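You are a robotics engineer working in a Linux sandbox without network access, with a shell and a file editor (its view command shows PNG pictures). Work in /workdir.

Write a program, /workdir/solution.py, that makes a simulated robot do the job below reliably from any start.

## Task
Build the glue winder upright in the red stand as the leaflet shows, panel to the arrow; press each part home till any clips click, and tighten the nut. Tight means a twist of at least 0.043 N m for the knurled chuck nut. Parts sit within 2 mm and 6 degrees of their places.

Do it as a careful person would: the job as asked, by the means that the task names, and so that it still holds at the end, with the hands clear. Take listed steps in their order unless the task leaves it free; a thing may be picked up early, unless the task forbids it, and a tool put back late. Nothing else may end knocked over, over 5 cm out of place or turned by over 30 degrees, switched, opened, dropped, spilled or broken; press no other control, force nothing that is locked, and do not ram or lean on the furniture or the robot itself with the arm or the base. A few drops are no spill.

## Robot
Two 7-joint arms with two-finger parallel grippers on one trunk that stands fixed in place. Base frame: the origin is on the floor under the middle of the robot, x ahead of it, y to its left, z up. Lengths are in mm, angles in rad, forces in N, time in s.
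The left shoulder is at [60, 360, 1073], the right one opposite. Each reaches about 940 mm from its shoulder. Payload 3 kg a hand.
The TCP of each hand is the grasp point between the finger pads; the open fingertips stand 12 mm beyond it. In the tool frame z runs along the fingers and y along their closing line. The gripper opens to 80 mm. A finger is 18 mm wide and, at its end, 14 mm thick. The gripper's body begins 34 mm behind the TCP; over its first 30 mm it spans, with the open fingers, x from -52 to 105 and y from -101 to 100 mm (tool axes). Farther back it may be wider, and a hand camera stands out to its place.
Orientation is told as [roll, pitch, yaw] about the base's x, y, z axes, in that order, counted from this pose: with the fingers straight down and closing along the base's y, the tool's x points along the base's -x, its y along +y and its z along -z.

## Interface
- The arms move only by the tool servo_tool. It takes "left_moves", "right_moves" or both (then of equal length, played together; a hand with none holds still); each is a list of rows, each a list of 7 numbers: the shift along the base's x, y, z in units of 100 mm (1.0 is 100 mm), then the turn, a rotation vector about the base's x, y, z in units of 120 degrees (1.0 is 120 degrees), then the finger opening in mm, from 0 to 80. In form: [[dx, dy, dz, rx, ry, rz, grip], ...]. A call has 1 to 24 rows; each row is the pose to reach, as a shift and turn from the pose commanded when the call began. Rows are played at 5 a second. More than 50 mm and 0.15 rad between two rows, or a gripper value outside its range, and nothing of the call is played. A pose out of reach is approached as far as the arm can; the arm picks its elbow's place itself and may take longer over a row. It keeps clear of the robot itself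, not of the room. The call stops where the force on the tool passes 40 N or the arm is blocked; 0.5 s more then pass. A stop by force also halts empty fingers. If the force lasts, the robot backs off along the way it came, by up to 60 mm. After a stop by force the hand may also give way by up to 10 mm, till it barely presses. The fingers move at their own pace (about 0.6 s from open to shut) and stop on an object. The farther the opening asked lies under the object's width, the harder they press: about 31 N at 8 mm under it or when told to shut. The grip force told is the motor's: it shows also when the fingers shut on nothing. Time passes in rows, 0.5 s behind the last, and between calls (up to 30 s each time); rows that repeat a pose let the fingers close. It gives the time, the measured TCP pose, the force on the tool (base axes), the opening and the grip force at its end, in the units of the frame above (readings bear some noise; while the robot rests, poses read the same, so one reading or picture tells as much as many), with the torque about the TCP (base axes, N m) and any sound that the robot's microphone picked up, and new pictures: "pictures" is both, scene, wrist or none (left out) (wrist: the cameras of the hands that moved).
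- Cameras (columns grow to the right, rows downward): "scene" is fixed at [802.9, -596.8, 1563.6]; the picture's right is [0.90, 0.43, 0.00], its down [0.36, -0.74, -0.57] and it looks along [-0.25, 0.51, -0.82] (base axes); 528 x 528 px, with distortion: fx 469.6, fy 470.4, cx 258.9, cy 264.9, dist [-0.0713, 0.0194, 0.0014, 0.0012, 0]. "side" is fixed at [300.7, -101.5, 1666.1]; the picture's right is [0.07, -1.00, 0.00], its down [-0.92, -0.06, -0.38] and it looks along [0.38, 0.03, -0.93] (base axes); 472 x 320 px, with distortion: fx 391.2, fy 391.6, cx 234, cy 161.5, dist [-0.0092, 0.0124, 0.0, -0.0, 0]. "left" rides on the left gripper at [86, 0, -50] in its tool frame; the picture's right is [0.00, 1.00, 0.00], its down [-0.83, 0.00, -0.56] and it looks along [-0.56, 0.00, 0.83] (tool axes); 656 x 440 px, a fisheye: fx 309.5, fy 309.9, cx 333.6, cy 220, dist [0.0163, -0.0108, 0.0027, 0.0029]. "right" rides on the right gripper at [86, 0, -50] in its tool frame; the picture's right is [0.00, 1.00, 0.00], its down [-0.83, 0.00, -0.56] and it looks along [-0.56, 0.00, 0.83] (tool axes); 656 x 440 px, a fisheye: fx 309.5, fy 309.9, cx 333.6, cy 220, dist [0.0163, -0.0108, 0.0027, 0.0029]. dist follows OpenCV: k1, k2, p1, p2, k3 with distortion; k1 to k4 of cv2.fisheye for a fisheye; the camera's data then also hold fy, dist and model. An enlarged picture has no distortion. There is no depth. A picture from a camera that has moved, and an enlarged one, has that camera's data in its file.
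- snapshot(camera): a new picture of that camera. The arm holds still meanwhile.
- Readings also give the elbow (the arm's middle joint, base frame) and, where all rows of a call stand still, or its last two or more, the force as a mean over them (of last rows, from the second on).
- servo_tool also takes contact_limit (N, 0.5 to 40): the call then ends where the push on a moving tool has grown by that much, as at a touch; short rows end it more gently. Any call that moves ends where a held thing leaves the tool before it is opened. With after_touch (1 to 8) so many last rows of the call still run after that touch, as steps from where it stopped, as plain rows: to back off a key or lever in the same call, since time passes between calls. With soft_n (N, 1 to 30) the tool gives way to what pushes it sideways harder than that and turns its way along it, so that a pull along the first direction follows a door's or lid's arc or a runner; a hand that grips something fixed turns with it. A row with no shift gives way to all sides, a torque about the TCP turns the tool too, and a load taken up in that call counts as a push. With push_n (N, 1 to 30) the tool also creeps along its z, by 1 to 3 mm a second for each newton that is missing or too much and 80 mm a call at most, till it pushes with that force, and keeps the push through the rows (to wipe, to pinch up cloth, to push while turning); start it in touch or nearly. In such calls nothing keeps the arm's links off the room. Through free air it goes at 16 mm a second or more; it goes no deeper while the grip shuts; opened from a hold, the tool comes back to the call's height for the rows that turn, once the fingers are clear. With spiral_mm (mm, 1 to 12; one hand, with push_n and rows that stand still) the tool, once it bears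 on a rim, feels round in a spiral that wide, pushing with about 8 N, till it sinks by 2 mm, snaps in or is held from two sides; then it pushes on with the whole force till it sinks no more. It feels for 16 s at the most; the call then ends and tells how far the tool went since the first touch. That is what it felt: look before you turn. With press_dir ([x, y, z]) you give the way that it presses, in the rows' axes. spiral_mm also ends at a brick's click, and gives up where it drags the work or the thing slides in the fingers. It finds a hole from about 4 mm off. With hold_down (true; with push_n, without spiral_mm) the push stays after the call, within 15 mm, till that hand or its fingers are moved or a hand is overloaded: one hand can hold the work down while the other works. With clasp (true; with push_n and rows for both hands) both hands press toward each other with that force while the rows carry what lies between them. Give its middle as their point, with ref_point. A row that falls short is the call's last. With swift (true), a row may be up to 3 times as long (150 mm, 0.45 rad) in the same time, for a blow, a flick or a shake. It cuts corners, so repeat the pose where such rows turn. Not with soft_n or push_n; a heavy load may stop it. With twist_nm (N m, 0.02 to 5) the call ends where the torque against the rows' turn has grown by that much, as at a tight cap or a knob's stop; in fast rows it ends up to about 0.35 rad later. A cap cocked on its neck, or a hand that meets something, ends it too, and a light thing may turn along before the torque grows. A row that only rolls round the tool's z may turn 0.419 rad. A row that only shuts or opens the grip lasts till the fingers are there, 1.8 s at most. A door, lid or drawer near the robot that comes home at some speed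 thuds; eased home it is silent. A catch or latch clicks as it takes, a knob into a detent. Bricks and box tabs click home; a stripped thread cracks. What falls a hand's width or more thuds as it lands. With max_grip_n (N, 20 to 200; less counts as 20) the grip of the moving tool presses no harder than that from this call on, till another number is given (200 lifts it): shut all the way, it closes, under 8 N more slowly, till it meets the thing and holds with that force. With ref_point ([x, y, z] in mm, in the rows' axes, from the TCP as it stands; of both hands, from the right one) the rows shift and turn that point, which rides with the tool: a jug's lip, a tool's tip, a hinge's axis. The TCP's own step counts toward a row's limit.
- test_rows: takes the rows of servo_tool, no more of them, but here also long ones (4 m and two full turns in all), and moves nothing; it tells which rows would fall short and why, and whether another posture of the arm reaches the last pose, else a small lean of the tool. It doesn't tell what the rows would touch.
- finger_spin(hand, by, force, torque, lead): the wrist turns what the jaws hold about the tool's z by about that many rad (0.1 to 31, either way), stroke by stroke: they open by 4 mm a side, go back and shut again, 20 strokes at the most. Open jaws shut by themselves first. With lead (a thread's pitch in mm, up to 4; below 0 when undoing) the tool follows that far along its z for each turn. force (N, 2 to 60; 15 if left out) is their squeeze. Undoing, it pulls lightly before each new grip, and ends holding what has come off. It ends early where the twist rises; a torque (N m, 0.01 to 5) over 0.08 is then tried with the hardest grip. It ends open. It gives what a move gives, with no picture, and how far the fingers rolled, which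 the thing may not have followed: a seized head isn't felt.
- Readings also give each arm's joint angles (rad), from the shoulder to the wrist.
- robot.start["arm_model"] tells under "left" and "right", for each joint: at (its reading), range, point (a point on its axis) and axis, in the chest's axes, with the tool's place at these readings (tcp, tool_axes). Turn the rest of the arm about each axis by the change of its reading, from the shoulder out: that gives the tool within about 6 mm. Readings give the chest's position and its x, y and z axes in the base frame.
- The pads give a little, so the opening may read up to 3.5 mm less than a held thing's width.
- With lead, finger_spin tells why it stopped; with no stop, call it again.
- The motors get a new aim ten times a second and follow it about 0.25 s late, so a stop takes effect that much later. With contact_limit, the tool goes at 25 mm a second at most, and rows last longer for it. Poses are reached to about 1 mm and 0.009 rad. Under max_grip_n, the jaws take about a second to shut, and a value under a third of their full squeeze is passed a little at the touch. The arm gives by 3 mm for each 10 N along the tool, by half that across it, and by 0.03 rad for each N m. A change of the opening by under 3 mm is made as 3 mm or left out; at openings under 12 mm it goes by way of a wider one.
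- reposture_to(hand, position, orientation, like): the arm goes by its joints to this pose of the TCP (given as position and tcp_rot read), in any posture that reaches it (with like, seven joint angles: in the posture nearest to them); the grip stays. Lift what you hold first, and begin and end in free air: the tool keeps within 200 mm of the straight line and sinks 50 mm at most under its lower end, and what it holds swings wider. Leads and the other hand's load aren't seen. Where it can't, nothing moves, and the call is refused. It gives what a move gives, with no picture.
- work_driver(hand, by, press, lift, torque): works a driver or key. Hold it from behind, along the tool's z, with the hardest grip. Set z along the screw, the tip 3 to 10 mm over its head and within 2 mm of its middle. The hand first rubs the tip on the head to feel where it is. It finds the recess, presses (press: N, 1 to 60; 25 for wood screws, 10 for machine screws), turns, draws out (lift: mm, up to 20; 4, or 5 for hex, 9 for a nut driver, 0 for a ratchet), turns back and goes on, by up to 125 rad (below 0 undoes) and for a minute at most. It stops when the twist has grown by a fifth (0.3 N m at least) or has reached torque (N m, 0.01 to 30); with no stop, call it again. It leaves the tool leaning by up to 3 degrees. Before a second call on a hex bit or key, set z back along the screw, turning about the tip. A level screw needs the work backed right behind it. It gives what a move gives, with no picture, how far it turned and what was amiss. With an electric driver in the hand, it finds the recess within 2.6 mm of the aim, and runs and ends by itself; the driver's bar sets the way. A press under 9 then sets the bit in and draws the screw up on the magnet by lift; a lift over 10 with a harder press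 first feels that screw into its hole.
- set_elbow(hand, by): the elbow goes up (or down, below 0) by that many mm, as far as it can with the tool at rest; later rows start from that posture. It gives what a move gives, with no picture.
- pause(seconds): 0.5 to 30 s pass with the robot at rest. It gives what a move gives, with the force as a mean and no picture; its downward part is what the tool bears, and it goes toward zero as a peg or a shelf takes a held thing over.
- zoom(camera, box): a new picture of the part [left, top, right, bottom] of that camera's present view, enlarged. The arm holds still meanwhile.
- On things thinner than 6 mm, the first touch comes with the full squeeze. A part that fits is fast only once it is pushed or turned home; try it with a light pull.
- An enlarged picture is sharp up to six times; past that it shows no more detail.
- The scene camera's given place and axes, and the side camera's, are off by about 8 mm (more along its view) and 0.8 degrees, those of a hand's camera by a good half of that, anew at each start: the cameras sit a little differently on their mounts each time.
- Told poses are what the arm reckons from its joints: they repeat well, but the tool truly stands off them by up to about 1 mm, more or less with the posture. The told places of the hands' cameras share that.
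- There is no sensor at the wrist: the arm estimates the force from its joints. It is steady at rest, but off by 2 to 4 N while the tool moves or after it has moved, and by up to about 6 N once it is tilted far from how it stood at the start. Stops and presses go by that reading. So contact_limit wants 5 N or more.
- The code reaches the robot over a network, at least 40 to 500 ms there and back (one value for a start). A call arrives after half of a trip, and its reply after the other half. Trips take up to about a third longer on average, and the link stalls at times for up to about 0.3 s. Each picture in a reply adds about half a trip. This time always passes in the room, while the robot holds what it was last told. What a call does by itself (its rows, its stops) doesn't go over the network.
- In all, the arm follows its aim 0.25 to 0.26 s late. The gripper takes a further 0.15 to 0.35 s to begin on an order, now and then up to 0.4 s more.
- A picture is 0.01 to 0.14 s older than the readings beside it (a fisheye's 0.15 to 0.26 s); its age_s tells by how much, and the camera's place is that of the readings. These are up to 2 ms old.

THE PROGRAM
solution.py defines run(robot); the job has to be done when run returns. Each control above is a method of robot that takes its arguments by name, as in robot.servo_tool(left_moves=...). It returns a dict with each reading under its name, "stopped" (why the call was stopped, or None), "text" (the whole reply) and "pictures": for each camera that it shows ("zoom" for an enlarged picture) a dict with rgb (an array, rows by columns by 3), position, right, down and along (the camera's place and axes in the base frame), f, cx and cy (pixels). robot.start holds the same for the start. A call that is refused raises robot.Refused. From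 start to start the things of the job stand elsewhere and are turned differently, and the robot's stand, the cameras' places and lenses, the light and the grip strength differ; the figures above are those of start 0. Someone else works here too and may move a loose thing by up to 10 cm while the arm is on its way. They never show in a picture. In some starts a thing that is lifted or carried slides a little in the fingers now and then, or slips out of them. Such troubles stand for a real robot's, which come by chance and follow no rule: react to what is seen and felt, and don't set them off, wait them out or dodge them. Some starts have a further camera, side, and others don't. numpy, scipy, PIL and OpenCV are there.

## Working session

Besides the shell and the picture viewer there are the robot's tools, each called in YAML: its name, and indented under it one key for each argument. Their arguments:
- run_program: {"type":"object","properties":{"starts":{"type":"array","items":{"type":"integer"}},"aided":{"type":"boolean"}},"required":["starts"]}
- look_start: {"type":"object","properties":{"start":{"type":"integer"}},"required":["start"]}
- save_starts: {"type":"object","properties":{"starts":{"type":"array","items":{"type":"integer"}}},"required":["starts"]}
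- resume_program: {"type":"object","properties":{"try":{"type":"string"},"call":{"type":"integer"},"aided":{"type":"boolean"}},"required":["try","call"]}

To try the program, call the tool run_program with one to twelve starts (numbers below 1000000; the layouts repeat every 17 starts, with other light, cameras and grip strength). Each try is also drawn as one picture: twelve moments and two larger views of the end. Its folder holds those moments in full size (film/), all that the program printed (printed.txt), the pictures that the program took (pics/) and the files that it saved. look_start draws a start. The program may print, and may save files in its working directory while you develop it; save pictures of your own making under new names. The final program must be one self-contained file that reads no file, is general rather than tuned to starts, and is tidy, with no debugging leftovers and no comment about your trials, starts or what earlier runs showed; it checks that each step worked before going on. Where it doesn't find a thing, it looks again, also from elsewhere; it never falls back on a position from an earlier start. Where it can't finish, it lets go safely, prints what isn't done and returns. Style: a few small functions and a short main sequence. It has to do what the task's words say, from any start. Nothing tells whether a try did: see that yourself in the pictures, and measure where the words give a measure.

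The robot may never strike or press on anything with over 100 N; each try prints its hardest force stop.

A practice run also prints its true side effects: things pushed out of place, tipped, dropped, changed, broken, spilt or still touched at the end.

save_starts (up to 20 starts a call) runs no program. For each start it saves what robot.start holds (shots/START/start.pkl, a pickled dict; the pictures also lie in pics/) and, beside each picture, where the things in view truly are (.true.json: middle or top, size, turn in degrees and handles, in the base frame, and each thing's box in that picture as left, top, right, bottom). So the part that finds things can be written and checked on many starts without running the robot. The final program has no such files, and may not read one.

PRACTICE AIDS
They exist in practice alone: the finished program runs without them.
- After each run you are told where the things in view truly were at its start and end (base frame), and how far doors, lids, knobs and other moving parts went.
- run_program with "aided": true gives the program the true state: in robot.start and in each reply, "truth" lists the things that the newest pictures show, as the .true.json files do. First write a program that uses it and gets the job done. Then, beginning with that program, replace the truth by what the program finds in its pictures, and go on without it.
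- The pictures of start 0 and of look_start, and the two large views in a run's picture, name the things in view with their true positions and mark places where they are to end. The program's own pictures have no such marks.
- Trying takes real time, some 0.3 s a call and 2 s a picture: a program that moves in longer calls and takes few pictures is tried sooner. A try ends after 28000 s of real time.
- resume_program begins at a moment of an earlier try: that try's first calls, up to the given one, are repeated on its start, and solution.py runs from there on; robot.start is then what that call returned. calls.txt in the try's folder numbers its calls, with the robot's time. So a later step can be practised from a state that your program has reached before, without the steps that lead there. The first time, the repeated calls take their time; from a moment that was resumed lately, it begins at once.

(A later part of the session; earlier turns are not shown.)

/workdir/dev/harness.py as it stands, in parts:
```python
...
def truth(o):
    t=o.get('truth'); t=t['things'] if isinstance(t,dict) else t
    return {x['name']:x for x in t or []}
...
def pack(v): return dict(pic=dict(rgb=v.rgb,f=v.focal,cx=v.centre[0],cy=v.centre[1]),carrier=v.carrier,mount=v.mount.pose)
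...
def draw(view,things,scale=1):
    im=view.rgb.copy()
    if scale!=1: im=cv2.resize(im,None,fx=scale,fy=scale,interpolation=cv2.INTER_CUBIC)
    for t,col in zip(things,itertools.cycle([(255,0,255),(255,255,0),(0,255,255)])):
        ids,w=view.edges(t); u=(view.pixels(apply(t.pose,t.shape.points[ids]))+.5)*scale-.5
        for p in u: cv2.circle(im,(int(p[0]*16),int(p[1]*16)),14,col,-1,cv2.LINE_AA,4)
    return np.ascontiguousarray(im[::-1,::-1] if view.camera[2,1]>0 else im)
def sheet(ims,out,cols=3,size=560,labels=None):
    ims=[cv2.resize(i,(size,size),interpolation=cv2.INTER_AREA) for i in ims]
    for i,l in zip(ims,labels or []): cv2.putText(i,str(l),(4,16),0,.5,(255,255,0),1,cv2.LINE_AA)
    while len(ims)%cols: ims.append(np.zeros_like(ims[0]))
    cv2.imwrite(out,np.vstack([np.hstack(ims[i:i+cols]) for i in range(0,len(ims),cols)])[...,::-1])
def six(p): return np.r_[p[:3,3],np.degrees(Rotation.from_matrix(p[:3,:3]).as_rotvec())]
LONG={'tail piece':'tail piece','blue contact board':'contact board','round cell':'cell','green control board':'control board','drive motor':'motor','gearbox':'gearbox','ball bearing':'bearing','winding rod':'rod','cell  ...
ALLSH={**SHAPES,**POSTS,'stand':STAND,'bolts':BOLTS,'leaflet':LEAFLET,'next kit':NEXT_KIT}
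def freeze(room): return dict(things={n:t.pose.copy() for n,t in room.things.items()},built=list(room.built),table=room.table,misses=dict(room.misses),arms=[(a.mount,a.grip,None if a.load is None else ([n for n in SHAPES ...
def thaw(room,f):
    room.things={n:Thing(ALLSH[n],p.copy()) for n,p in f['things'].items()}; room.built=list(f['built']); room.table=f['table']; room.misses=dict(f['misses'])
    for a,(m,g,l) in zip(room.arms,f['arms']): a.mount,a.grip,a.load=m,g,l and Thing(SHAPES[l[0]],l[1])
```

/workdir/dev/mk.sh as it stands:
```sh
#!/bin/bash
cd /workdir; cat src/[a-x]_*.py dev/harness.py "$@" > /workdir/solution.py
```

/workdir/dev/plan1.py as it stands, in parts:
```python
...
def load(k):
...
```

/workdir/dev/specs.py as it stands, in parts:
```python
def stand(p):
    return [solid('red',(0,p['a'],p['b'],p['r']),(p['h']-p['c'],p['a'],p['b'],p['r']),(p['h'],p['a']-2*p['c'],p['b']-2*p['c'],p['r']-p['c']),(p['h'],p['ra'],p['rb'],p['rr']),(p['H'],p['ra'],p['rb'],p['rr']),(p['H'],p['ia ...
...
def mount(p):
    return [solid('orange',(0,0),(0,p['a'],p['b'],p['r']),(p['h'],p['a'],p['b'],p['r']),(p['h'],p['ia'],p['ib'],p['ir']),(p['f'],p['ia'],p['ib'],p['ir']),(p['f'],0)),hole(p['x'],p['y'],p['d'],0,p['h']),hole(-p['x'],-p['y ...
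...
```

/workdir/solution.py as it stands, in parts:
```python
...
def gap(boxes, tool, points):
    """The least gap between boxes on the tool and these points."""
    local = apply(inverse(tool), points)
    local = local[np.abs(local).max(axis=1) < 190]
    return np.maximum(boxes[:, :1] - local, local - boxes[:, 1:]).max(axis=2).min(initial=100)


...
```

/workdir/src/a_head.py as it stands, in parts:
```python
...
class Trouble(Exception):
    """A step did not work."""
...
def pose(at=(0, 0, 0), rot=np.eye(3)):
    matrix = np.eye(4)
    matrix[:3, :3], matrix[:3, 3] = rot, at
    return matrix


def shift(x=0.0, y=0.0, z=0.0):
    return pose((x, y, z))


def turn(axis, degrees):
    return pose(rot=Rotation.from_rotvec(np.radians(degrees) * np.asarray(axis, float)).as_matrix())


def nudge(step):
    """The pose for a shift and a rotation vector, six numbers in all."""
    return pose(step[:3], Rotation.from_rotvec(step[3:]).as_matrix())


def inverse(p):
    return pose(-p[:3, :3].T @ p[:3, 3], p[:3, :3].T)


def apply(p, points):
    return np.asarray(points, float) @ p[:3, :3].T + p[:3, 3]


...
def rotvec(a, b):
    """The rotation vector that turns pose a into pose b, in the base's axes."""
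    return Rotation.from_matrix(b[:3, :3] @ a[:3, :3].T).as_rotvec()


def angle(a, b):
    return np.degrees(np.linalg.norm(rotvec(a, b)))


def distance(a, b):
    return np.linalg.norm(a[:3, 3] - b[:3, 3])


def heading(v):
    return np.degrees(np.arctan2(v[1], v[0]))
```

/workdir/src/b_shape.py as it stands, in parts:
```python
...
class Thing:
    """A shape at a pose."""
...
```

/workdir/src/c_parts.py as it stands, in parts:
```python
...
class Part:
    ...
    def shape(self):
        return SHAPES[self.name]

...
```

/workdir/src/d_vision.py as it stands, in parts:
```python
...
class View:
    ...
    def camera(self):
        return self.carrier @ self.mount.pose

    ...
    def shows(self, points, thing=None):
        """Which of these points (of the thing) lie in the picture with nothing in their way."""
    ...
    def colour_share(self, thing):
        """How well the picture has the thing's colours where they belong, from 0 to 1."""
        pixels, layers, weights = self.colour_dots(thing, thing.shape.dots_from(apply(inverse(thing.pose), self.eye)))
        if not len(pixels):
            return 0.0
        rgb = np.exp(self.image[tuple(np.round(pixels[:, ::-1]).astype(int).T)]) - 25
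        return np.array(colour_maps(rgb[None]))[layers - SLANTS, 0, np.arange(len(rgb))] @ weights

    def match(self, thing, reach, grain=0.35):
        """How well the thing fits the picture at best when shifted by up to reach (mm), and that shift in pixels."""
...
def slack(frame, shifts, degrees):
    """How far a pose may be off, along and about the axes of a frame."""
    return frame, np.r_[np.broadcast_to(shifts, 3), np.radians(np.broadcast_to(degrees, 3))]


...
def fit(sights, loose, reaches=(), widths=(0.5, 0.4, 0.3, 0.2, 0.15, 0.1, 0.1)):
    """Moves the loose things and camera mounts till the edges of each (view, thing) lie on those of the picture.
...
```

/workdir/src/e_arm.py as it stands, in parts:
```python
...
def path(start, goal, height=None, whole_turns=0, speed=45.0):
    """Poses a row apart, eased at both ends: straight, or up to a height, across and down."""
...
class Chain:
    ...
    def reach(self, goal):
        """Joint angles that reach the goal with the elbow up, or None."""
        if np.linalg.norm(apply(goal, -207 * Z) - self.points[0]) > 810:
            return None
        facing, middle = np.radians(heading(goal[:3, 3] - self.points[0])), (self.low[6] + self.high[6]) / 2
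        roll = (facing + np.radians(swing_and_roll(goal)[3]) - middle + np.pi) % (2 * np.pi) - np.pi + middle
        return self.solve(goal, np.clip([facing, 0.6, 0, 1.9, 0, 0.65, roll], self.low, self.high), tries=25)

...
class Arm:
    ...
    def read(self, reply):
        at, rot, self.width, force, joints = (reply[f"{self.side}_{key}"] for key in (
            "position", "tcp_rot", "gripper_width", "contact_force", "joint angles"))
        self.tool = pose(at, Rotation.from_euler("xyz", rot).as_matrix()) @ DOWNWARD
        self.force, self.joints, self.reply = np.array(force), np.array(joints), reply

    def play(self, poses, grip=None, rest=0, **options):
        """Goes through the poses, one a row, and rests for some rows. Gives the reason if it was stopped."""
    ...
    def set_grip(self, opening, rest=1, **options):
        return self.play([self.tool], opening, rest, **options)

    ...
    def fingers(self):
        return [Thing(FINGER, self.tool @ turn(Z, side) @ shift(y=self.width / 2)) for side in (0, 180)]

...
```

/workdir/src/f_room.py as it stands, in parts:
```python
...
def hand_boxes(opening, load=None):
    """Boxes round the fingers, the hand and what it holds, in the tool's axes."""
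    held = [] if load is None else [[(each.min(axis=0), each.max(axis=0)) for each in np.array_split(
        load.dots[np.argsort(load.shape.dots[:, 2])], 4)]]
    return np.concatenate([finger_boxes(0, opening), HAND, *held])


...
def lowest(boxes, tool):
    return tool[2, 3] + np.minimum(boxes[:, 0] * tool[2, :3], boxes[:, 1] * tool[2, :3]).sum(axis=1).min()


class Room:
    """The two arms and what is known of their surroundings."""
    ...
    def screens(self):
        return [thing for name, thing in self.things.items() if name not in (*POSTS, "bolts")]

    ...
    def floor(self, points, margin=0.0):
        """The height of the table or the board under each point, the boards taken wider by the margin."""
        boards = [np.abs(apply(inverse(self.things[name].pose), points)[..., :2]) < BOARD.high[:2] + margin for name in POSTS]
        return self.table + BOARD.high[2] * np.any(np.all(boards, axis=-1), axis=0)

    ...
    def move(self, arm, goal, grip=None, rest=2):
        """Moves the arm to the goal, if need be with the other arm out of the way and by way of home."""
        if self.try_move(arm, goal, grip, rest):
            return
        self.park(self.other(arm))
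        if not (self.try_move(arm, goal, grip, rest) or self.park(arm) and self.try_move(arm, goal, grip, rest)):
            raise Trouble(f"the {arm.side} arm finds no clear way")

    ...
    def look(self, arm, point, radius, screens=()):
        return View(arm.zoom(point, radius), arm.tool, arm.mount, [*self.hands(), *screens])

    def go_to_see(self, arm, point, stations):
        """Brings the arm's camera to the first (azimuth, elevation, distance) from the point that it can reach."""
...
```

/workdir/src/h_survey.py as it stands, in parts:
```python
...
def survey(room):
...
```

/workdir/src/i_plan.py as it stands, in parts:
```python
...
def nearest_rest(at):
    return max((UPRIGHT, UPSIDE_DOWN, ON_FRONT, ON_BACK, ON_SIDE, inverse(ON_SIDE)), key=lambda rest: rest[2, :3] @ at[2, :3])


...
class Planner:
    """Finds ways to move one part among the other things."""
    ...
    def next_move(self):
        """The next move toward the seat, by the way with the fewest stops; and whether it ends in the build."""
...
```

View /workdir/start0/pics/000_scene.png

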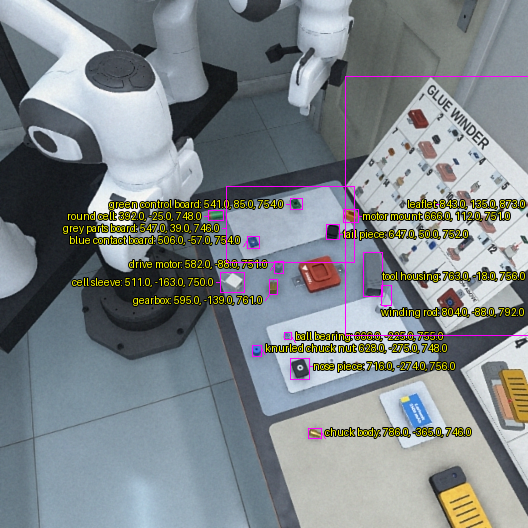

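```bash
cd /workdir; ls runs runs/011_start0; cat runs/011_start0/calls.txt | cut -c1-200; cat runs/011_start0/printed.txt | head -30; nproc; free -m
```

```text
runs:
002_start1
003_start2
004_start0
005_start0
006_start0
007_start0
008_start0
009_start0
009_start14
010_start18
010_start19
010_start20
010_start21
010_start22
010_start23
010_start24
010_start25
010_start26
010_start29
010_start31
010_start33
011_start0

runs/011_start0:
calls.txt
film
film.png
hand.pkl
pics
printed.txt
solution.py
1 2.2 s servo_tool
2 6.2 s servo_tool
3 6.2 s zoom
4 8.1 s servo_tool
5 8.2 s zoom
6 10.8 s servo_tool
7 10.9 s zoom
[[-2.86 -1.73 -2.86  0.1  -2.86 -0.58 -3.65]
 [ 2.86  1.73  2.86  3.04  2.86  3.12  2.08]] [[  60.14 -360.08 1072.9 ]
 [  60.14 -360.08 1072.9 ]
 [ -33.65 -369.41 1374.5 ]
 [  43.34 -352.28 1399.  ]
 [ 379.52 -287.85 1206.4 ]
 [ 379.52 -287.85 1206.4 ]
 [ 466.11 -272.21 1099.4 ]] [[ 0.    0.    1.  ]
 [-0.1   1.    0.  ]
 [-0.3  -0.03  0.95]
 [-0.21  0.98 -0.03]
 [ 0.74  0.13 -0.66]
 [-0.18  0.98 -0.  ]
 [-0.   -0.   -1.  ]]
2
               total        used        free      shared  buff/cache   available
Mem:            3984         337        3528          13         339        3647
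Swap:              0           0           0
```

```bash
cd /workdir; cat > src/j_hands.py <<'EOF'


# ---------------------------------------------------------------- taking and putting down

def over(room, arm, tool, opening, margin):
    """The tool's pose, raised till the hand and its load are that far from everything."""
    boxes, dots = hand_boxes(opening, arm.load), room.dots()
    while min(gap(boxes, tool, dots), lowest(boxes, tool) - room.table - 5) < margin:
        tool = shift(z=2) @ tool
    return tool


def settled(part, at):
    """The pose with a small tilt taken out, and with its x level if the part is round and doesn't stand."""
    if not part.sides and abs(at[2, 2]) < 0.99:
        at = at @ turn(Z, np.degrees(np.arctan2(at[2, 0], -at[2, 1])))
    tilt, middle = np.cross(at[:3, :3] @ nearest_rest(at)[2, :3], Z), pose(apply(at, part.shape.middle))
    return middle @ nudge(np.r_[0, 0, 0, tilt]) @ inverse(middle) @ at if np.linalg.norm(tilt) < 0.09 else at


def measure(room, move):
    """Fits the part's pose to two close views from over it, and tells whether it is there."""
    arm, part, opening = move.arm, move.grasp.part, move.grasp.opening
    thing, views = room.things[part.name], []
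    hover = over(room, arm, move.tool, opening, 12)
    firsts = [over(room, arm, shift(z=rise) @ hover @ shift(y=aside), opening, 12)
              for rise, aside in ((50, 30), (50, -30), (0, 40), (0, -40), (50, 0))]
    for tool in [tool for tool in firsts if arm.chain.reach(tool) is not None][:1] + [hover]:
        room.move(arm, tool, opening)
        views.append(room.look(arm, thing.middle, part.shape.radius + 12, room.screens()))
    sights = [(view, thing) for view in views]
    fit(sights, {thing: slack(pose(thing.middle), 4, (4, 4, 6))}, (6, 3, 1.5))
    thing.pose = settled(part, thing.pose)
    shares = fit(sights, {thing: slack(pose(thing.middle), 1, (0.01, 0.01, 2))}, widths=(0.3, 0.2, 0.15, 0.1))
    return np.mean(np.nan_to_num(shares) * [view.colour_share(thing) for view in views]) > 0.2


def rise(room, arm, margin=15):
    """Goes straight up till the hand and its load are clear."""
    boxes, dots = hand_boxes(arm.grip, arm.load), room.dots()
    goal = over(room, arm, arm.tool, arm.width, margin)
    if arm.play(path(arm.tool, goal, speed=8)):
        raise Trouble(f"the {arm.side} arm was stopped on its way up: {arm.reply['stopped']}")


def take(room, move):
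    """Grips the part and lifts it."""
    arm, grasp, name = move.arm, move.grasp, move.grasp.part.name
    if arm.play([*path(arm.tool, shift(z=arm.tool[2, 3] - move.tool[2, 3]) @ move.tool), *path(
            shift(z=arm.tool[2, 3] - move.tool[2, 3]) @ move.tool, move.tool, speed=4)], grasp.opening, rest=1, contact_limit=8):
        raise Trouble(f"the fingers met something on their way to the {name}")
    arm.set_grip(0, rest=2)
    if not -4 < arm.width - grasp.width < 1.5:
        raise Trouble(f"the fingers didn't get the {name}")
    arm.load = Thing(room.things.pop(name).shape, move.load)
    rise(room, arm)
EOF
cat > src/k_build.py <<'EOF'


# ---------------------------------------------------------------- building

def watch(room, arm, point):
    """Brings the other arm's camera to where it sees the point past this arm's fingers."""
    other, closing = room.other(arm), heading(arm.tool[:3, 1])
    facing = heading(point - other.chain.points[0])
    options = [(abs(off - 45) / 15 + away / 150 + abs(elevation - 24) / 10 + abs((azimuth - facing + 180) % 360 - 180) / 60,
                azimuth, elevation, away)
               for off in (45, 35, 55, 25, 65) for azimuth in closing + np.array([off, -off, 180 + off, 180 - off])
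               for elevation in (24, 32, 40) for away in (250, 320, 400, 480, 600)]
    if not room.go_to_see(other, point, [option[1:] for option in sorted(options)]):
        raise Trouble(f"the {other.side} arm finds no place from which to watch the build")


def sight(room, arm, thing, point, radius, play=2.0):
    """Fits the thing and the build to a view of the point by each camera. Tells how well the thing shows."""
    built = [room.things[name] for name in room.built]
    views = [room.look(each, point, radius, [thing, *room.screens()]) for each in (arm, room.other(arm))]
    eye = views[0].eye
    cameras = {view.mount: slack(view.mount.pose, 1.5, spread) for view, spread in zip(views, (0.001, 0.05))}
    fit([(view, each) for view in views for each in built], cameras, (4, 2), widths=(0.5, 0.4))
    fit([(view, thing) for view in views], {thing: slack(pose(thing.middle), play, 3)}, (2.5 * play, 1.5), widths=(0.5, 0.4))
    loose = {each: slack(pose(each.middle), 0.15, 0.3) for each in built[1:]}
    shares = fit([(view, each) for each in (thing, *built) for view in views],
                 {**loose, **cameras, thing: slack(pose(thing.middle), 1, 1.5)})
    for each in (thing, *built):
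        each.pose = pose(eye - views[0].eye) @ each.pose
    return shares


def in_line(room, part, gate, height, now):
    """The pose in which the part is in line with the gate at a height in the build, and nearest to its pose now."""
    at = room.things[gate].pose @ shift(z=height - (PARTS[gate].seat if gate in PARTS else 0))
    spin = heading((inverse(at) @ now)[:3, 0])
    return at @ turn(Z, 180 * round(spin / 180) if part.sides else spin)


def line_up(room, arm, part, gate):
    """Brings the held part in line with the gate, just over it."""
    height = part.gates[gate]
    for tries in range(6):
        held = Thing(part.shape, arm.tool @ arm.load.pose)
        sight(room, arm, held, held.pose[:3, 3], 38)
        arm.load.pose = inverse(arm.tool) @ held.pose
        goal = in_line(room, part, gate, height + 1.5, held.pose)
        if np.linalg.norm((goal - held.pose)[:2, 3]) < 0.15 and distance(goal, held.pose) < 0.6 and angle(goal, held.pose) < 0.8:
            return
        arm.play(path(arm.tool, goal @ inverse(arm.load.pose), speed=5), rest=2)
EOF
cat > dev/harness2.py <<'EOF'


import builtins, re, resource
START=int(re.findall(r'start(\d+)',os.getcwd())[-1]) if 'start' in os.getcwd() else -1
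def note(*a):
    with open('log.txt','a') as f: builtins.print(*a,file=f)
class Proxy:
    def __init__(s,robot,start=None,calls=0): s.r=robot; s.start=start or robot.start; s.calls=calls; s.Refused=robot.Refused; s.last=robot.start; s.truth={}
    def __getattr__(s,name):
        f=getattr(s.r,name)
        def g(**k):
            s.calls+=1; o=f(**k); s.last=o
            if o.get('truth'): s.truth.update({LONG.get(n,n):t for n,t in truth(o).items()})
            if name!='zoom':
                extra=[l for l in o['text'].split('\n') if not re.match(r'(left_|right_|chest|t:|truth)',l) and l.strip()]
                if o.get('stopped') or any(w in o['text'] for w in ('click','sound','crack','thud')): note('   #',s.calls,name,o.get('stopped'),'|'.join(extra)[:300])
            return o
        return g
LOOKS=[]; NDUMP=[0]
_look=Room.look
def _l(s,*a,**k): v=_look(s,*a,**k); LOOKS.append(v); del LOOKS[:-4]; return v
Room.look=_l
def dump(tag,views,things,P):
    f='d%03d_%s'%(P.calls,tag.replace(' ','_'))
    sheet([draw(v,things) for v in views],f+'.jpg',cols=len(views),size=640)
    pickle.dump(dict(views=[pack(v) for v in views],things=[([n for n in ALLSH if ALLSH[n] is t.shape][0],t.pose.copy()) for t in things],arms=[(a.tool,a.width) for a in ROOM[0].arms]),open(f+'.pkl','wb'))
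ROOM=[]
def checkpoint(room,P,tag,**more):
    st={k:v for k,v in P.start.items() if k!='truth'}
    pickle.dump(dict(calls=P.calls,room=freeze(room),start=st,**more),open('cp_%s.pkl'%tag.replace(' ','_'),'wb')); note('checkpoint',tag,'call',P.calls,'t',P.last.get('t'),'cpu %.0f'%time.process_time(),'MB',resource.getrusage(0).ru_maxrss//1024)
def begin(robot):
    f='/workdir/dev/resume%d.pkl'%START
    if robot.start['t']>0.5:
        c=pickle.load(open(f,'rb')); P=Proxy(robot,c['start'],c['calls']); room=Room(P); thaw(room,c['room'])
        for a in room.arms: a.read(robot.start)
    else: c=None; P=Proxy(robot); room=Room(P)
    ROOM[:]=[room]
    return P,room,c
def versus(P,name,thing):
    t=P.truth.get(name)
    return '' if t is None else 'vs truth %s yaw %.1f tilt %.1f'%(thing.middle-t['centre'],t['yaw'],t['tilt'])
EOF
cat > dev/e4.py <<'EOF'
def run(robot):
    P,room,c=begin(robot)
    survey(room)
    for n,t in room.things.items(): note(n,six(t.pose),versus(P,n,t))
    checkpoint(room,P,'survey')
    print('missing',[n for n in PARTS if n not in room.things])
EOF
dev/mk.sh dev/harness2.py dev/e4.py; (for i in $(seq 100); do free -m | sed -n 2p; sleep 3; done > /tmp/mem.txt &) 
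```

```text
(no output)
```

run_program:
  starts: [0,19]
  aided: true

```text
start 0: the program ran to its end; ended at 132 s after 67 calls; force stops 0; side effects: none; picture: runs/012_start0/film.png
truly, at the start (base frame, mm): tail piece middle [647.0, 50.0, 752.0], turned -79.0 degrees; blue contact board middle [506.0, -57.0, 754.0], turned -43.0 degrees; round cell middle [392.0, -25.0, 748.0], turned -52.0 degrees; green control board middle [541.0, 85.0, 754.0], turned -43.0 degrees; drive motor middle [582.0, -88.0, 751.0], turned -93.0 degrees; gearbox middle [595.0, -139.0, 761.0], turned -68.0 degrees; ball bearing middle [666.0, -225.0, 755.0], turned -45.0 degrees; winding rod middle [804.0, -88.0, 792.0], turned -45.0 degrees; cell sleeve middle [511.0, -163.0, 750.0], turned -99.0 degrees; motor mount middle [666.0, 112.0, 751.0], turned 6.0 degrees; tool housing middle [763.0, -18.0, 756.0], turned -158.0 degrees; nose piece middle [716.0, -274.0, 756.0], turned -45.0 degrees; chuck body middle [786.0, -365.0, 746.0], turned 10.0 degrees; knurled chuck nut middle [628.0, -275.0, 748.0], turned -78.0 degrees; grey parts board middle [547.0, 39.0, 746.0], turned -43.0 degrees; leaflet middle [843.0, 135.0, 873.0], turned -41.0 degrees
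truly, at the end (base frame, mm): tail piece middle [647.0, 50.0, 752.0], turned -79.0 degrees; blue contact board middle [506.0, -57.0, 754.0], turned -43.0 degrees; round cell middle [392.0, -25.0, 748.0], turned -52.0 degrees; green control board middle [541.0, 85.0, 754.0], turned -43.0 degrees; drive motor middle [582.0, -88.0, 751.0], turned -93.0 degrees; gearbox middle [595.0, -139.0, 761.0], turned -68.0 degrees; ball bearing middle [666.0, -225.0, 755.0], turned -45.0 degrees; collet middle [803.0, -217.0, 751.0], turned 103.0 degrees; winding rod middle [804.0, -88.0, 792.0], turned -45.0 degrees; cell sleeve middle [511.0, -163.0, 750.0], turned -99.0 degrees; motor mount middle [666.0, 112.0, 751.0], turned 6.0 degrees; tool housing middle [763.0, -18.0, 756.0], turned -158.0 degrees; nose piece middle [716.0, -274.0, 756.0], turned -45.0 degrees; chuck body middle [786.0, -365.0, 746.0], turned 10.0 degrees; knurled chuck nut middle [628.0, -275.0, 748.0], turned -78.0 degrees; grey parts board middle [547.0, 39.0, 746.0], turned -43.0 degrees
missing []

start 19: the program ran to its end; ended at 151 s after 69 calls; force stops 0; side effects: none; picture: runs/012_start19/film.png
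truly, at the start (base frame, mm): tail piece middle [637.0, -7.0, 749.0], turned -12.0 degrees; blue contact board middle [410.0, -74.0, 754.0], turned -46.0 degrees; round cell middle [348.0, 51.0, 757.0], turned -119.0 degrees; green control board middle [453.0, 65.0, 754.0], turned -46.0 degrees; drive motor middle [445.0, -184.0, 751.0], turned 72.0 degrees; gearbox middle [557.0, -29.0, 761.0], turned -1.0 degrees; ball bearing middle [595.0, -225.0, 755.0], turned -45.0 degrees; collet middle [580.0, -122.0, 746.0], turned 132.0 degrees; winding rod middle [733.0, -88.0, 792.0], turned -45.0 degrees; cell sleeve middle [524.0, -132.0, 750.0], turned -30.0 degrees; motor mount middle [550.0, 94.0, 752.0], turned 77.0 degrees; tool housing middle [827.0, -85.0, 753.0], turned 39.0 degrees; nose piece middle [645.0, -274.0, 756.0], turned -45.0 degrees; chuck body middle [518.0, -258.0, 746.0], turned -143.0 degrees; knurled chuck nut middle [457.0, -136.0, 748.0], turned 91.0 degrees; leaflet middle [785.0, 153.0, 873.0], turned -45.0 degrees
truly, at the end (base frame, mm): tail piece middle [637.0, -7.0, 749.0], turned -12.0 degrees; blue contact board middle [410.0, -74.0, 754.0], turned -46.0 degrees; round cell middle [348.0, 51.0, 757.0], turned -119.0 degrees; green control board middle [453.0, 65.0, 754.0], turned -46.0 degrees; drive motor middle [445.0, -184.0, 751.0], turned 72.0 degrees; gearbox middle [557.0, -29.0, 761.0], turned -1.0 degrees; ball bearing middle [595.0, -225.0, 755.0], turned -45.0 degrees; collet middle [580.0, -122.0, 746.0], turned 132.0 degrees; winding rod middle [733.0, -88.0, 792.0], turned -45.0 degrees; cell sleeve middle [524.0, -132.0, 750.0], turned -30.0 degrees; motor mount middle [550.0, 94.0, 752.0], turned 77.0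 degrees; tool housing middle [827.0, -85.0, 753.0], turned 39.0 degrees; nose piece middle [645.0, -274.0, 756.0], turned -45.0 degrees; chuck body middle [518.0, -258.0, 746.0], turned -143.0 degrees; knurled chuck nut middle [457.0, -136.0, 748.0], turned 91.0 degrees; grey parts board middle [456.0, 19.0, 746.0], turned -46.0 degrees
truly, parts that move: door lever turns from 0 (shut) to 40 (open) degrees: -0 at the start, -0 to -0 on the way, -0 at the end
missing []
```

```bash
cd /workdir; cat runs/012_start0/log.txt runs/012_start19/log.txt; sort -k3 -n /tmp/mem.txt | tail -2
```

```text
stand [664.56 -63.35 739.71  -0.11  -0.02 -44.98] 
leaflet [760.78  52.9  739.24  -0.11  -0.02 -45.11] vs truth [-13.71 -13.66  -2.64] yaw -41.0 tilt 0.0
next kit [664.56 -63.35 739.71  -0.11  -0.02 -44.98] 
bolts [664.56 -63.35 739.71  -0.11  -0.02 -44.98] 
left board [546.36  39.32 738.81  -0.11  -0.02 -42.86] 
right board [ 759.19 -179.77  739.46   -0.12   -0.02  -45.09] 
cell sleeve [ 532.07 -166.04  748.42   65.01  -75.51  -75.34] vs truth [ 0.39  0.03 -1.59] yaw -99.0 tilt 90.0
contact board [505.65 -56.54 751.4   -0.06   1.67 136.93] vs truth [-0.34  0.49 -1.  ] yaw -43.0 tilt 0.0
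nut [ 628.02 -275.06  738.78    0.56   -0.28    3.58] vs truth [-0.02 -0.14 -1.42] yaw -78.0 tilt 0.0
nose piece [ 716.78 -273.79  746.47   -0.04    0.04  135.  ] vs truth [ 0.78  0.22 -4.08] yaw -45.0 tilt 0.0
rod [802.63 -87.59 742.88  -0.23   1.15  -2.43] vs truth [-0.42  0.59 -2.03] yaw -45.0 tilt 1.0
chuck body [ 777.39 -366.09  746.4    71.98   86.27   67.09] vs truth [ 0.41  0.24 -1.65] yaw 10.0 tilt 102.0
control board [541.43  85.33 751.36   0.01   2.3  136.86] vs truth [ 0.45  0.37 -1.27] yaw -43.0 tilt 0.0
gearbox [ 594.82 -138.44  738.29   -0.08    0.03  111.83] vs truth [-0.2   0.58 -1.01] yaw -68.0 tilt 0.0
tail piece [647.89  50.8  743.99   0.11  -0.07 100.97] vs truth [ 0.9   0.79 -1.46] yaw -79.0 tilt 0.0
motor mount [665.28 111.54 742.33  -7.61   7.17   6.54] vs truth [ 0.09  0.5  -1.83] yaw 6.0 tilt 15.0
cell [405.5  -13.8  747.18  85.91 -39.25 -40.25] vs truth [ 0.44  0.5  -1.36] yaw -52.0 tilt 90.0
housing [ 779.67  -59.03  757.79   24.32 -119.23 -113.26] vs truth [ 0.15  0.74 -0.92] yaw -158.0 tilt 93.0
collet [ 803.45 -216.86  743.37   -1.49    1.2     4.43] vs truth [ 0.58  0.31 -1.06] yaw 103.0 tilt 0.0
bearing [ 666.32 -224.18  751.81   -0.54    0.21   -3.92] vs truth [ 0.33  0.84 -0.59] yaw -45.0 tilt 0.0
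motor [582.47 -87.77 739.11   0.11  -0.03  86.88] vs truth [ 0.48  0.21 -0.47] yaw -93.0 tilt 0.0
checkpoint survey call 67 t None cpu 44 MB 474
stand [593.72 -62.87 739.71  -0.09   0.05 -44.83] 
leaflet [723.96  80.84 739.42  -0.09   0.05 -44.66] vs truth [ 7.06 -3.29 -2.47] yaw -45.0 tilt 0.0
next kit [593.72 -62.87 739.71  -0.09   0.05 -44.83] 
bolts [593.72 -62.87 739.71  -0.09   0.05 -44.83] 
left board [455.35  19.09 739.53  -0.09   0.05 -45.71] 
right board [ 688.34 -179.63  739.37   -0.1     0.06  -45.03] 
motor mount [550.15  93.67 743.69   0.63   0.14  77.01] vs truth [ 0.21 -0.38 -1.36] yaw 77.0 tilt 0.0
nose piece [ 645.62 -273.46  746.96   -0.      0.01  135.17] vs truth [ 0.62  0.54 -3.59] yaw -45.0 tilt 0.0
nut [ 456.62 -135.39  739.3     0.55   -0.01    2.47] vs truth [-0.38  0.54 -0.9 ] yaw 91.0 tilt 0.0
cell [347.87  51.26 739.37   0.19   0.19   0.1 ] vs truth [-0.08  0.2  -0.74] yaw -119.0 tilt 0.0
control board [452.92  66.43 750.33  -0.67   2.13 133.86] vs truth [-0.07  1.47 -2.29] yaw -46.0 tilt 0.0
gearbox [556.32 -28.04 738.52   0.5   -0.54  -0.74] vs truth [-0.88  0.78 -0.78] yaw -1.0 tilt 0.0
housing [797.78 -48.84 751.15  85.52  30.94  30.04] vs truth [-0.89  1.19 -1.69] yaw 39.0 tilt 90.0
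contact board [410.38 -74.08 751.66   2.02   6.44 133.06] vs truth [ 0.48  0.04 -0.75] yaw -46.0 tilt 0.0
rod [731.29 -87.55 742.94  -0.3    1.33  -1.47] vs truth [-0.62  0.68 -1.97] yaw -45.0 tilt 1.0
tail piece [636.24  -7.86 741.43   1.24  11.55 167.93] vs truth [-0.58  0.02 -1.08] yaw -12.0 tilt 8.0
bearing [ 594.62 -224.39  752.51   -0.57    0.65    0.2 ] vs truth [-0.35  0.64  0.11] yaw -45.0 tilt 0.0
cell sleeve [ 533.97 -113.58  749.58   87.76  -22.72  -23.7 ] vs truth [-0.36  0.25 -0.34] yaw -30.0 tilt 90.0
collet [ 579.94 -121.65  739.3     1.31   -0.4    -4.64] vs truth [-0.12  0.2  -0.13] yaw 132.0 tilt 0.0
chuck body [ 526.91 -261.11  741.59   53.08  -99.95  -94.41] vs truth [ 1.52  2.56 -5.22] yaw -143.0 tilt 94.0
motor [ 444.16 -183.2   738.41   -0.09    0.09   71.79] vs truth [-0.84  0.82 -1.16] yaw 72.0 tilt 0.0
checkpoint survey call 69 t None cpu 44 MB 482
Mem:            3984        1111        2765          13         328        2872
Mem:            3984        1111        2767          13         326        2873
```

```bash
cd /workdir; cat >> dev/harness2.py <<'EOF'
def use(P,room):
    g=globals()
    m0,s0=g['measure'],g['sight']
    def m1(room,move):
        th=room.things[move.grasp.part.name]; was=th.pose.copy(); ok=m0(room,move)
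        note(' measure',move.grasp.part.name,ok,'moved',th.middle-apply(was,th.shape.middle),'%.1f'%angle(was,th.pose),six(th.pose),'low %.2f'%(th.dots[:,2].min()-room.floor(th.middle)),versus(P,move.grasp.part.name,th))
        dump('m',LOOKS[-2:],[th],P); return ok
    def s1(room,arm,thing,*a,**k):
        was=thing.pose.copy(); S=room.things['stand'].pose.copy(); r=s0(room,arm,thing,*a,**k); S1=room.things['stand'].pose
        note(' sight',P.calls,'moved',six(inverse(was)@thing.pose),'build',(S1-S)[:3,3],'in stand',six(inverse(S1)@thing.pose),'last',six(inverse(S1)@room.things[room.built[-1]].pose),np.round(r,2)[:2] if np.ndim(r) else '%.2f'%r)
        dump('s',LOOKS[-2:],[thing]+[room.things[n] for n in room.built[::-1][:2]],P); return r
    g['measure'],g['sight']=m1,s1
EOF
cat > dev/res.sh <<'EOF'
#!/bin/bash
# res.sh runfolder tag
cd /workdir; k=${1##*start}; cp runs/$1/cp_$2.pkl dev/resume$k.pkl; python3 -c "import pickle;print('$1',pickle.load(open('dev/resume$k.pkl','rb'))['calls'])"
EOF
chmod +x dev/res.sh; dev/res.sh 012_start0 survey
cat > dev/e5.py <<'EOF'
def probe(P,room,arm,part,depth,step=0.5,fmax=10):
    S=room.things['stand'].pose; cmd=arm.tool.copy(); z0=cmd[2,3]; f0=arm.force.copy(); done=0
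    while done<depth:
        rows=[[0,0,-step/100,0,0,0,arm.grip]]*2
        arm.read(P.servo_tool(**{arm.side+'_moves':rows})); done+=step
        df=arm.force-f0; h=(inverse(S)@arm.tool@arm.load.pose)[2,3]
        note('   cmd %.2f meas %.2f h %.2f'%(done,z0-arm.tool[2,3],h),df,arm.width)
        if df[2]>fmax: break
def run(robot):
    P,room,c=begin(robot); use(P,room)
    for name in ['tail piece']:
        part=PARTS[name]
        move,last=Planner(room,part).next_move(); arm=move.arm
        note(name,arm.side,move.grasp.side,move.grasp.tilt,last,move.blockers)
        measure(room,move)
        move.tool,move.load=move.grasp.on(room,room.things[name].pose,move.lean)
        take(room,move); note('width',arm.width)
        gate=list(part.gates)[0]
        goal=in_line(room,part,gate,part.gates[gate]+8,move.goal)
        room.move(arm,goal@inverse(arm.load.pose))
        watch(room,arm,goal[:3,3])
        line_up(room,arm,part,gate)
        checkpoint(room,P,'over')
        probe(P,room,arm,part,14,1.0,12)
        held=Thing(part.shape,arm.tool@arm.load.pose); sight(room,arm,held,held.pose[:3,3],38)
        note(arm.reply['text'])
EOF
dev/mk.sh dev/harness2.py dev/e5.py
```

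```text
012_start0 67
```

resume_program:
  try: "012_start0"
  call: 67
  aided: true

```text
start 0: the program ran to its end; ended at 171 s after 38 calls; force stops 0; side effects: gr tail is still touched; picture: runs/013_start0/film.png
truly, at the start (base frame, mm): tail piece middle [647.0, 50.0, 752.0], turned -79.0 degrees; blue contact board middle [506.0, -57.0, 754.0], turned -43.0 degrees; round cell middle [392.0, -25.0, 748.0], turned -52.0 degrees; green control board middle [541.0, 85.0, 754.0], turned -43.0 degrees; drive motor middle [582.0, -88.0, 751.0], turned -93.0 degrees; gearbox middle [595.0, -139.0, 761.0], turned -68.0 degrees; ball bearing middle [666.0, -225.0, 755.0], turned -45.0 degrees; winding rod middle [804.0, -88.0, 792.0], turned -45.0 degrees; cell sleeve middle [511.0, -163.0, 750.0], turned -99.0 degrees; motor mount middle [666.0, 112.0, 751.0], turned 6.0 degrees; tool housing middle [763.0, -18.0, 756.0], turned -158.0 degrees; nose piece middle [716.0, -274.0, 756.0], turned -45.0 degrees; chuck body middle [786.0, -365.0, 746.0], turned 10.0 degrees; knurled chuck nut middle [628.0, -275.0, 748.0], turned -78.0 degrees; grey parts board middle [547.0, 39.0, 746.0], turned -43.0 degrees; leaflet middle [843.0, 135.0, 873.0], turned -41.0 degrees
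truly, at the end (base frame, mm): tail piece middle [665.0, -64.0, 764.0], turned -45.0 degrees; blue contact board middle [506.0, -57.0, 754.0], turned -43.0 degrees; round cell middle [392.0, -25.0, 748.0], turned -52.0 degrees; green control board middle [541.0, 85.0, 754.0], turned -43.0 degrees; drive motor middle [582.0, -88.0, 751.0], turned -93.0 degrees; gearbox middle [595.0, -139.0, 761.0], turned -68.0 degrees; ball bearing middle [666.0, -225.0, 755.0], turned -45.0 degrees; collet middle [803.0, -217.0, 751.0], turned 103.0 degrees; winding rod middle [804.0, -88.0, 792.0], turned -45.0 degrees; cell sleeve middle [511.0, -163.0, 750.0], turned -99.0 degrees; motor mount middle [666.0, 112.0, 751.0], turned 6.0 degrees; tool housing middle [763.0, -18.0, 756.0], turned -158.0 degrees; nose piece middle [716.0, -274.0, 756.0], turned -45.0 degrees; chuck body middle [786.0, -365.0, 746.0], turned 10.0 degrees; knurled chuck nut middle [628.0, -275.0, 748.0], turned -78.0 degrees; grey parts board middle [760.0, -180.0, 754.0], turned -45.0 degrees
```

```bash
cd /workdir; cut -c1-260 runs/013_start0/log.txt | grep -v -i "truth\b.*centre" | head -60; ls runs/013_start0; head -3 runs/013_start0/calls.txt; tail -3 runs/013_start0/calls.txt
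```

```text
tail piece left 180 0 True []
 measure tail piece True moved [-0.27 -0.16  1.08] 0.1 [647.63  50.63 745.07  -0.     0.   100.95] low 0.36 vs truth [ 0.63  0.63 -0.38] yaw -79.0 tilt 0.0
width 21.3
 sight 79 moved [ 0.42 -0.1   0.04 -0.26 -0.56 -0.06] build [0.63 0.29 0.52] in stand [ -0.95  -1.37  27.36   0.8   -0.29 179.83] last [0. 0. 0. 0. 0. 0.] [0.62 0.45]
 sight 82 moved [ 0.01 -0.02 -0.   -0.06 -0.03 -0.02] build [ 0.13  0.03 -0.04] in stand [   0.45    0.37   20.89   -0.22    0.03 -179.73] last [0. 0. 0. 0. 0. 0.] [0.64 0.51]
 sight 85 moved [-0.    0.01 -0.01  0.05  0.   -0.02] build [-0.05  0.04  0.08] in stand [  0.15  -0.27  20.61   0.21   0.06 179.79] last [0. 0. 0. 0. 0. 0.] [0.64 0.5 ]
 sight 88 moved [-0.01 -0.    0.    0.01  0.02  0.05] build [-0.07 -0.06 -0.01] in stand [  0.17  -0.31  20.63   0.18   0.07 179.83] last [0. 0. 0. 0. 0. 0.] [0.64 0.51]
 sight 91 moved [-0.03  0.01 -0.02 -0.01  0.03 -0.05] build [ 0.08  0.23 -0.1 ] in stand [  -0.56    0.27   20.31    0.13    0.75 -179.69] last [0. 0. 0. 0. 0. 0.] [0.65 0.53]
 sight 94 moved [ 0.03 -0.01  0.02  0.02 -0.04  0.03] build [ 0.15 -0.    0.02] in stand [  -0.17    0.53   20.7     0.53   -0.26 -179.66] last [0. 0. 0. 0. 0. 0.] [0.65 0.5 ]
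checkpoint over call 95 t 163.1 cpu 3 MB 161
   cmd 1.00 meas 1.10 h 19.80 [-1.5  0.4  0.9] 21.3
   cmd 2.00 meas 2.00 h 18.90 [-2.4  0.2  2.7] 21.3
   cmd 3.00 meas 2.10 h 18.80 [-2.   0.2  4.5] 21.3
   cmd 4.00 meas 2.20 h 18.70 [-3.1  1.   6.8] 21.3
   cmd 5.00 meas 2.20 h 18.70 [-4.1  1.8  8.7] 21.3
   cmd 6.00 meas 2.30 h 18.60 [-4.2  2.   8.7] 21.3
   cmd 7.00 meas 2.40 h 18.50 [-5.1  2.5 10.6] 21.3
   cmd 8.00 meas 2.50 h 18.40 [-6.3  3.2 12.4] 21.3
 sight 105 moved [ 0.04 -0.    0.02  0.05 -0.    0.05] build [-0.16 -0.    0.12] in stand [  0.29  -0.33  18.3   -0.07  -0.02 179.87] last [0. 0. 0. 0. 0. 0.] [0.63 0.55]
t: 171.0
left_position: [665.4, -63.4, 778.7]
left_tcp_rot: [-0.005, -0.012, -0.787]
left_contact_force: [-4.9, 4.8, 8.9]
left_ft_torque: [-0.07, -0.16, 0.06]
left_gripper_width: 21.3
left_finger_force: 30.6
left_joint angles: [0.475, 0.991, 0.18, 1.321, -0.192, 0.834, -0.084]
left_elbow: [328.1, 206.1, 1178.1]
right_position: [666.2, -266.1, 867.2]
right_tcp_rot: [0.0, -0.195, 1.566]
right_contact_force: [0.0, 1.0, 0.0]
right_ft_torque: [-0.07, 0.06, 0.0]
right_gripper_width: 79.8
right_finger_force: 0.0
right_joint angles: [0.274, 0.476, -0.157, 1.983, 0.417, 0.705, -1.754]
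right_elbow: [272.9, -314.0, 1316.9]
left joints allow a turn about the tool's z of: [3.84, -2.443]
chest position: [-0.3, -0.0, 1072.9]
chest axes: [[1.0, 0.0, 0.0003], [0.0, 1.0, -0.0001], [-0.0003, 0.0001, 1.0]]
calls.txt
cp_over.pkl
d071_m.jpg
d071_m.pkl
d079_s.jpg
d079_s.pkl
d082_s.jpg
d082_s.pkl
d085_s.jpg
d085_s.pkl
d088_s.jpg
d088_s.pkl
d091_s.jpg
d091_s.pkl
d094_s.jpg
d094_s.pkl
d105_s.jpg
d105_s.pkl
film
film.png
log.txt
pics
printed.txt
solution.py
1 2.0 s servo_tool
2 2.1 s zoom
3 3.9 s servo_tool
103 171.0 s servo_tool
104 171.1 s zoom
105 171.2 s zoom
```

View /workdir/runs/013_start0/d105_s.jpg

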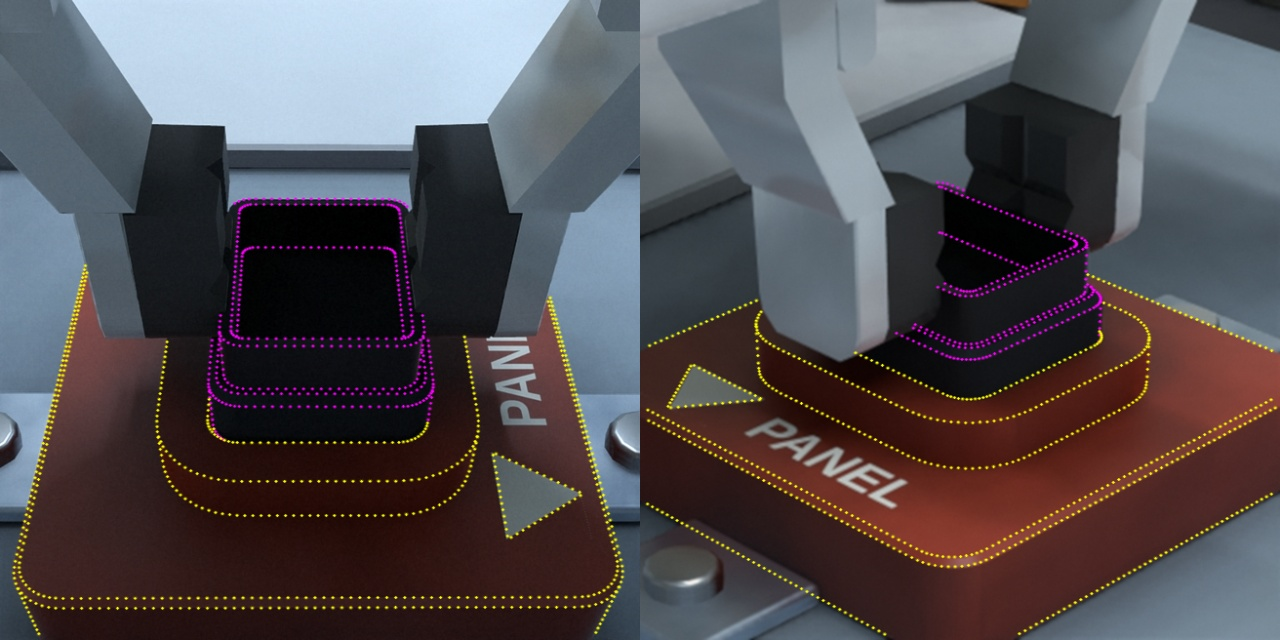

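```bash
cd /workdir; dev/res.sh 013_start0 over
cat > dev/e6.py <<'EOF'
def run(robot):
    P,room,c=begin(robot); arm=room.arms[0]; cmd=np.zeros(3)
    def go(*rows,tag=''):
        nonlocal cmd
        arm.read(P.servo_tool(left_moves=[[*(np.array(r)/100).tolist(),0,0,0,0] for r in rows])); cmd=cmd+rows[-1]
        note(tag,'cmd',cmd,'meas-cmd',(arm.tool-T0)[:3,3]-cmd,np.degrees(rotvec(T0,arm.tool)),arm.force)
    T0=arm.tool.copy(); z=(0,0,0)
    go((0,0,5),(0,0,10),tag='up')
    for i in range(3): go(z,z,z,z,z,tag='rest')
    for i in range(6): go((.2,0,0),(.2,0,0),tag='x')
    for i in range(6): go((-.2,0,0),(-.2,0,0),tag='-x')
    for i in range(6): go((0,.2,0),(0,.2,0),tag='y')
    for i in range(6): go((0,-.2,0),(0,-.2,0),tag='-y')
    for i in range(4): go((0,0,3),(0,0,6),(0,0,4),(0,0,2),z,z,tag='cycle')
    for i in range(3): go((.2,0,3),(.2,0,6),(.2,0,4),(.2,0,2),(.2,0,0),(.2,0,0),tag='cycle x')
    for i in range(3): go((0,.2,3),(0,.2,6),(0,.2,4),(0,.2,2),(0,.2,0),(0,.2,0),tag='cycle y')
    go((0,0,5),(0,0,10),tag='up')
    for i in range(10): go((0,0,-1),(0,0,-1),tag='down')
    go((0,0,5),(0,0,10),tag='up')
    for i in range(3): go((0,0,-1),(0,0,-2),(0,0,-3),(0,0,-3),tag='down3')
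EOF
dev/mk.sh dev/harness2.py dev/e6.py
```

```text
013_start0 95
```

resume_program:
  try: "013_start0"
  call: 95

```text
start 0: the program ran to its end; ended at 226 s after 53 calls; force stops 0; side effects: gr tail is still touched; picture: runs/014_start0/film.png
truly, at the start (base frame, mm): tail piece middle [647.0, 50.0, 752.0], turned -79.0 degrees; blue contact board middle [506.0, -57.0, 754.0], turned -43.0 degrees; round cell middle [392.0, -25.0, 748.0], turned -52.0 degrees; green control board middle [541.0, 85.0, 754.0], turned -43.0 degrees; drive motor middle [582.0, -88.0, 751.0], turned -93.0 degrees; gearbox middle [595.0, -139.0, 761.0], turned -68.0 degrees; ball bearing middle [666.0, -225.0, 755.0], turned -45.0 degrees; winding rod middle [804.0, -88.0, 792.0], turned -45.0 degrees; cell sleeve middle [511.0, -163.0, 750.0], turned -99.0 degrees; motor mount middle [666.0, 112.0, 751.0], turned 6.0 degrees; tool housing middle [763.0, -18.0, 756.0], turned -158.0 degrees; nose piece middle [716.0, -274.0, 756.0], turned -45.0 degrees; chuck body middle [786.0, -365.0, 746.0], turned 10.0 degrees; knurled chuck nut middle [628.0, -275.0, 748.0], turned -78.0 degrees; grey parts board middle [547.0, 39.0, 746.0], turned -43.0 degrees; leaflet middle [843.0, 135.0, 873.0], turned -41.0 degrees
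truly, at the end (base frame, mm): tail piece middle [665.0, -64.0, 778.0], turned -45.0 degrees; blue contact board middle [506.0, -57.0, 754.0], turned -43.0 degrees; round cell middle [392.0, -25.0, 748.0], turned -52.0 degrees; green control board middle [541.0, 85.0, 754.0], turned -43.0 degrees; drive motor middle [582.0, -88.0, 751.0], turned -93.0 degrees; gearbox middle [595.0, -139.0, 761.0], turned -68.0 degrees; ball bearing middle [666.0, -225.0, 755.0], turned -45.0 degrees; collet middle [803.0, -217.0, 751.0], turned 103.0 degrees; winding rod middle [804.0, -88.0, 792.0], turned -45.0 degrees; cell sleeve middle [511.0, -163.0, 750.0], turned -99.0 degrees; motor mount middle [666.0, 112.0, 751.0], turned 6.0 degrees; tool housing middle [763.0, -18.0, 756.0], turned -158.0 degrees; nose piece middle [716.0, -274.0, 756.0], turned -45.0 degrees; chuck body middle [786.0, -365.0, 746.0], turned 10.0 degrees; knurled chuck nut middle [628.0, -275.0, 748.0], turned -78.0 degrees; grey parts board middle [760.0, -180.0, 754.0], turned -45.0 degrees
```

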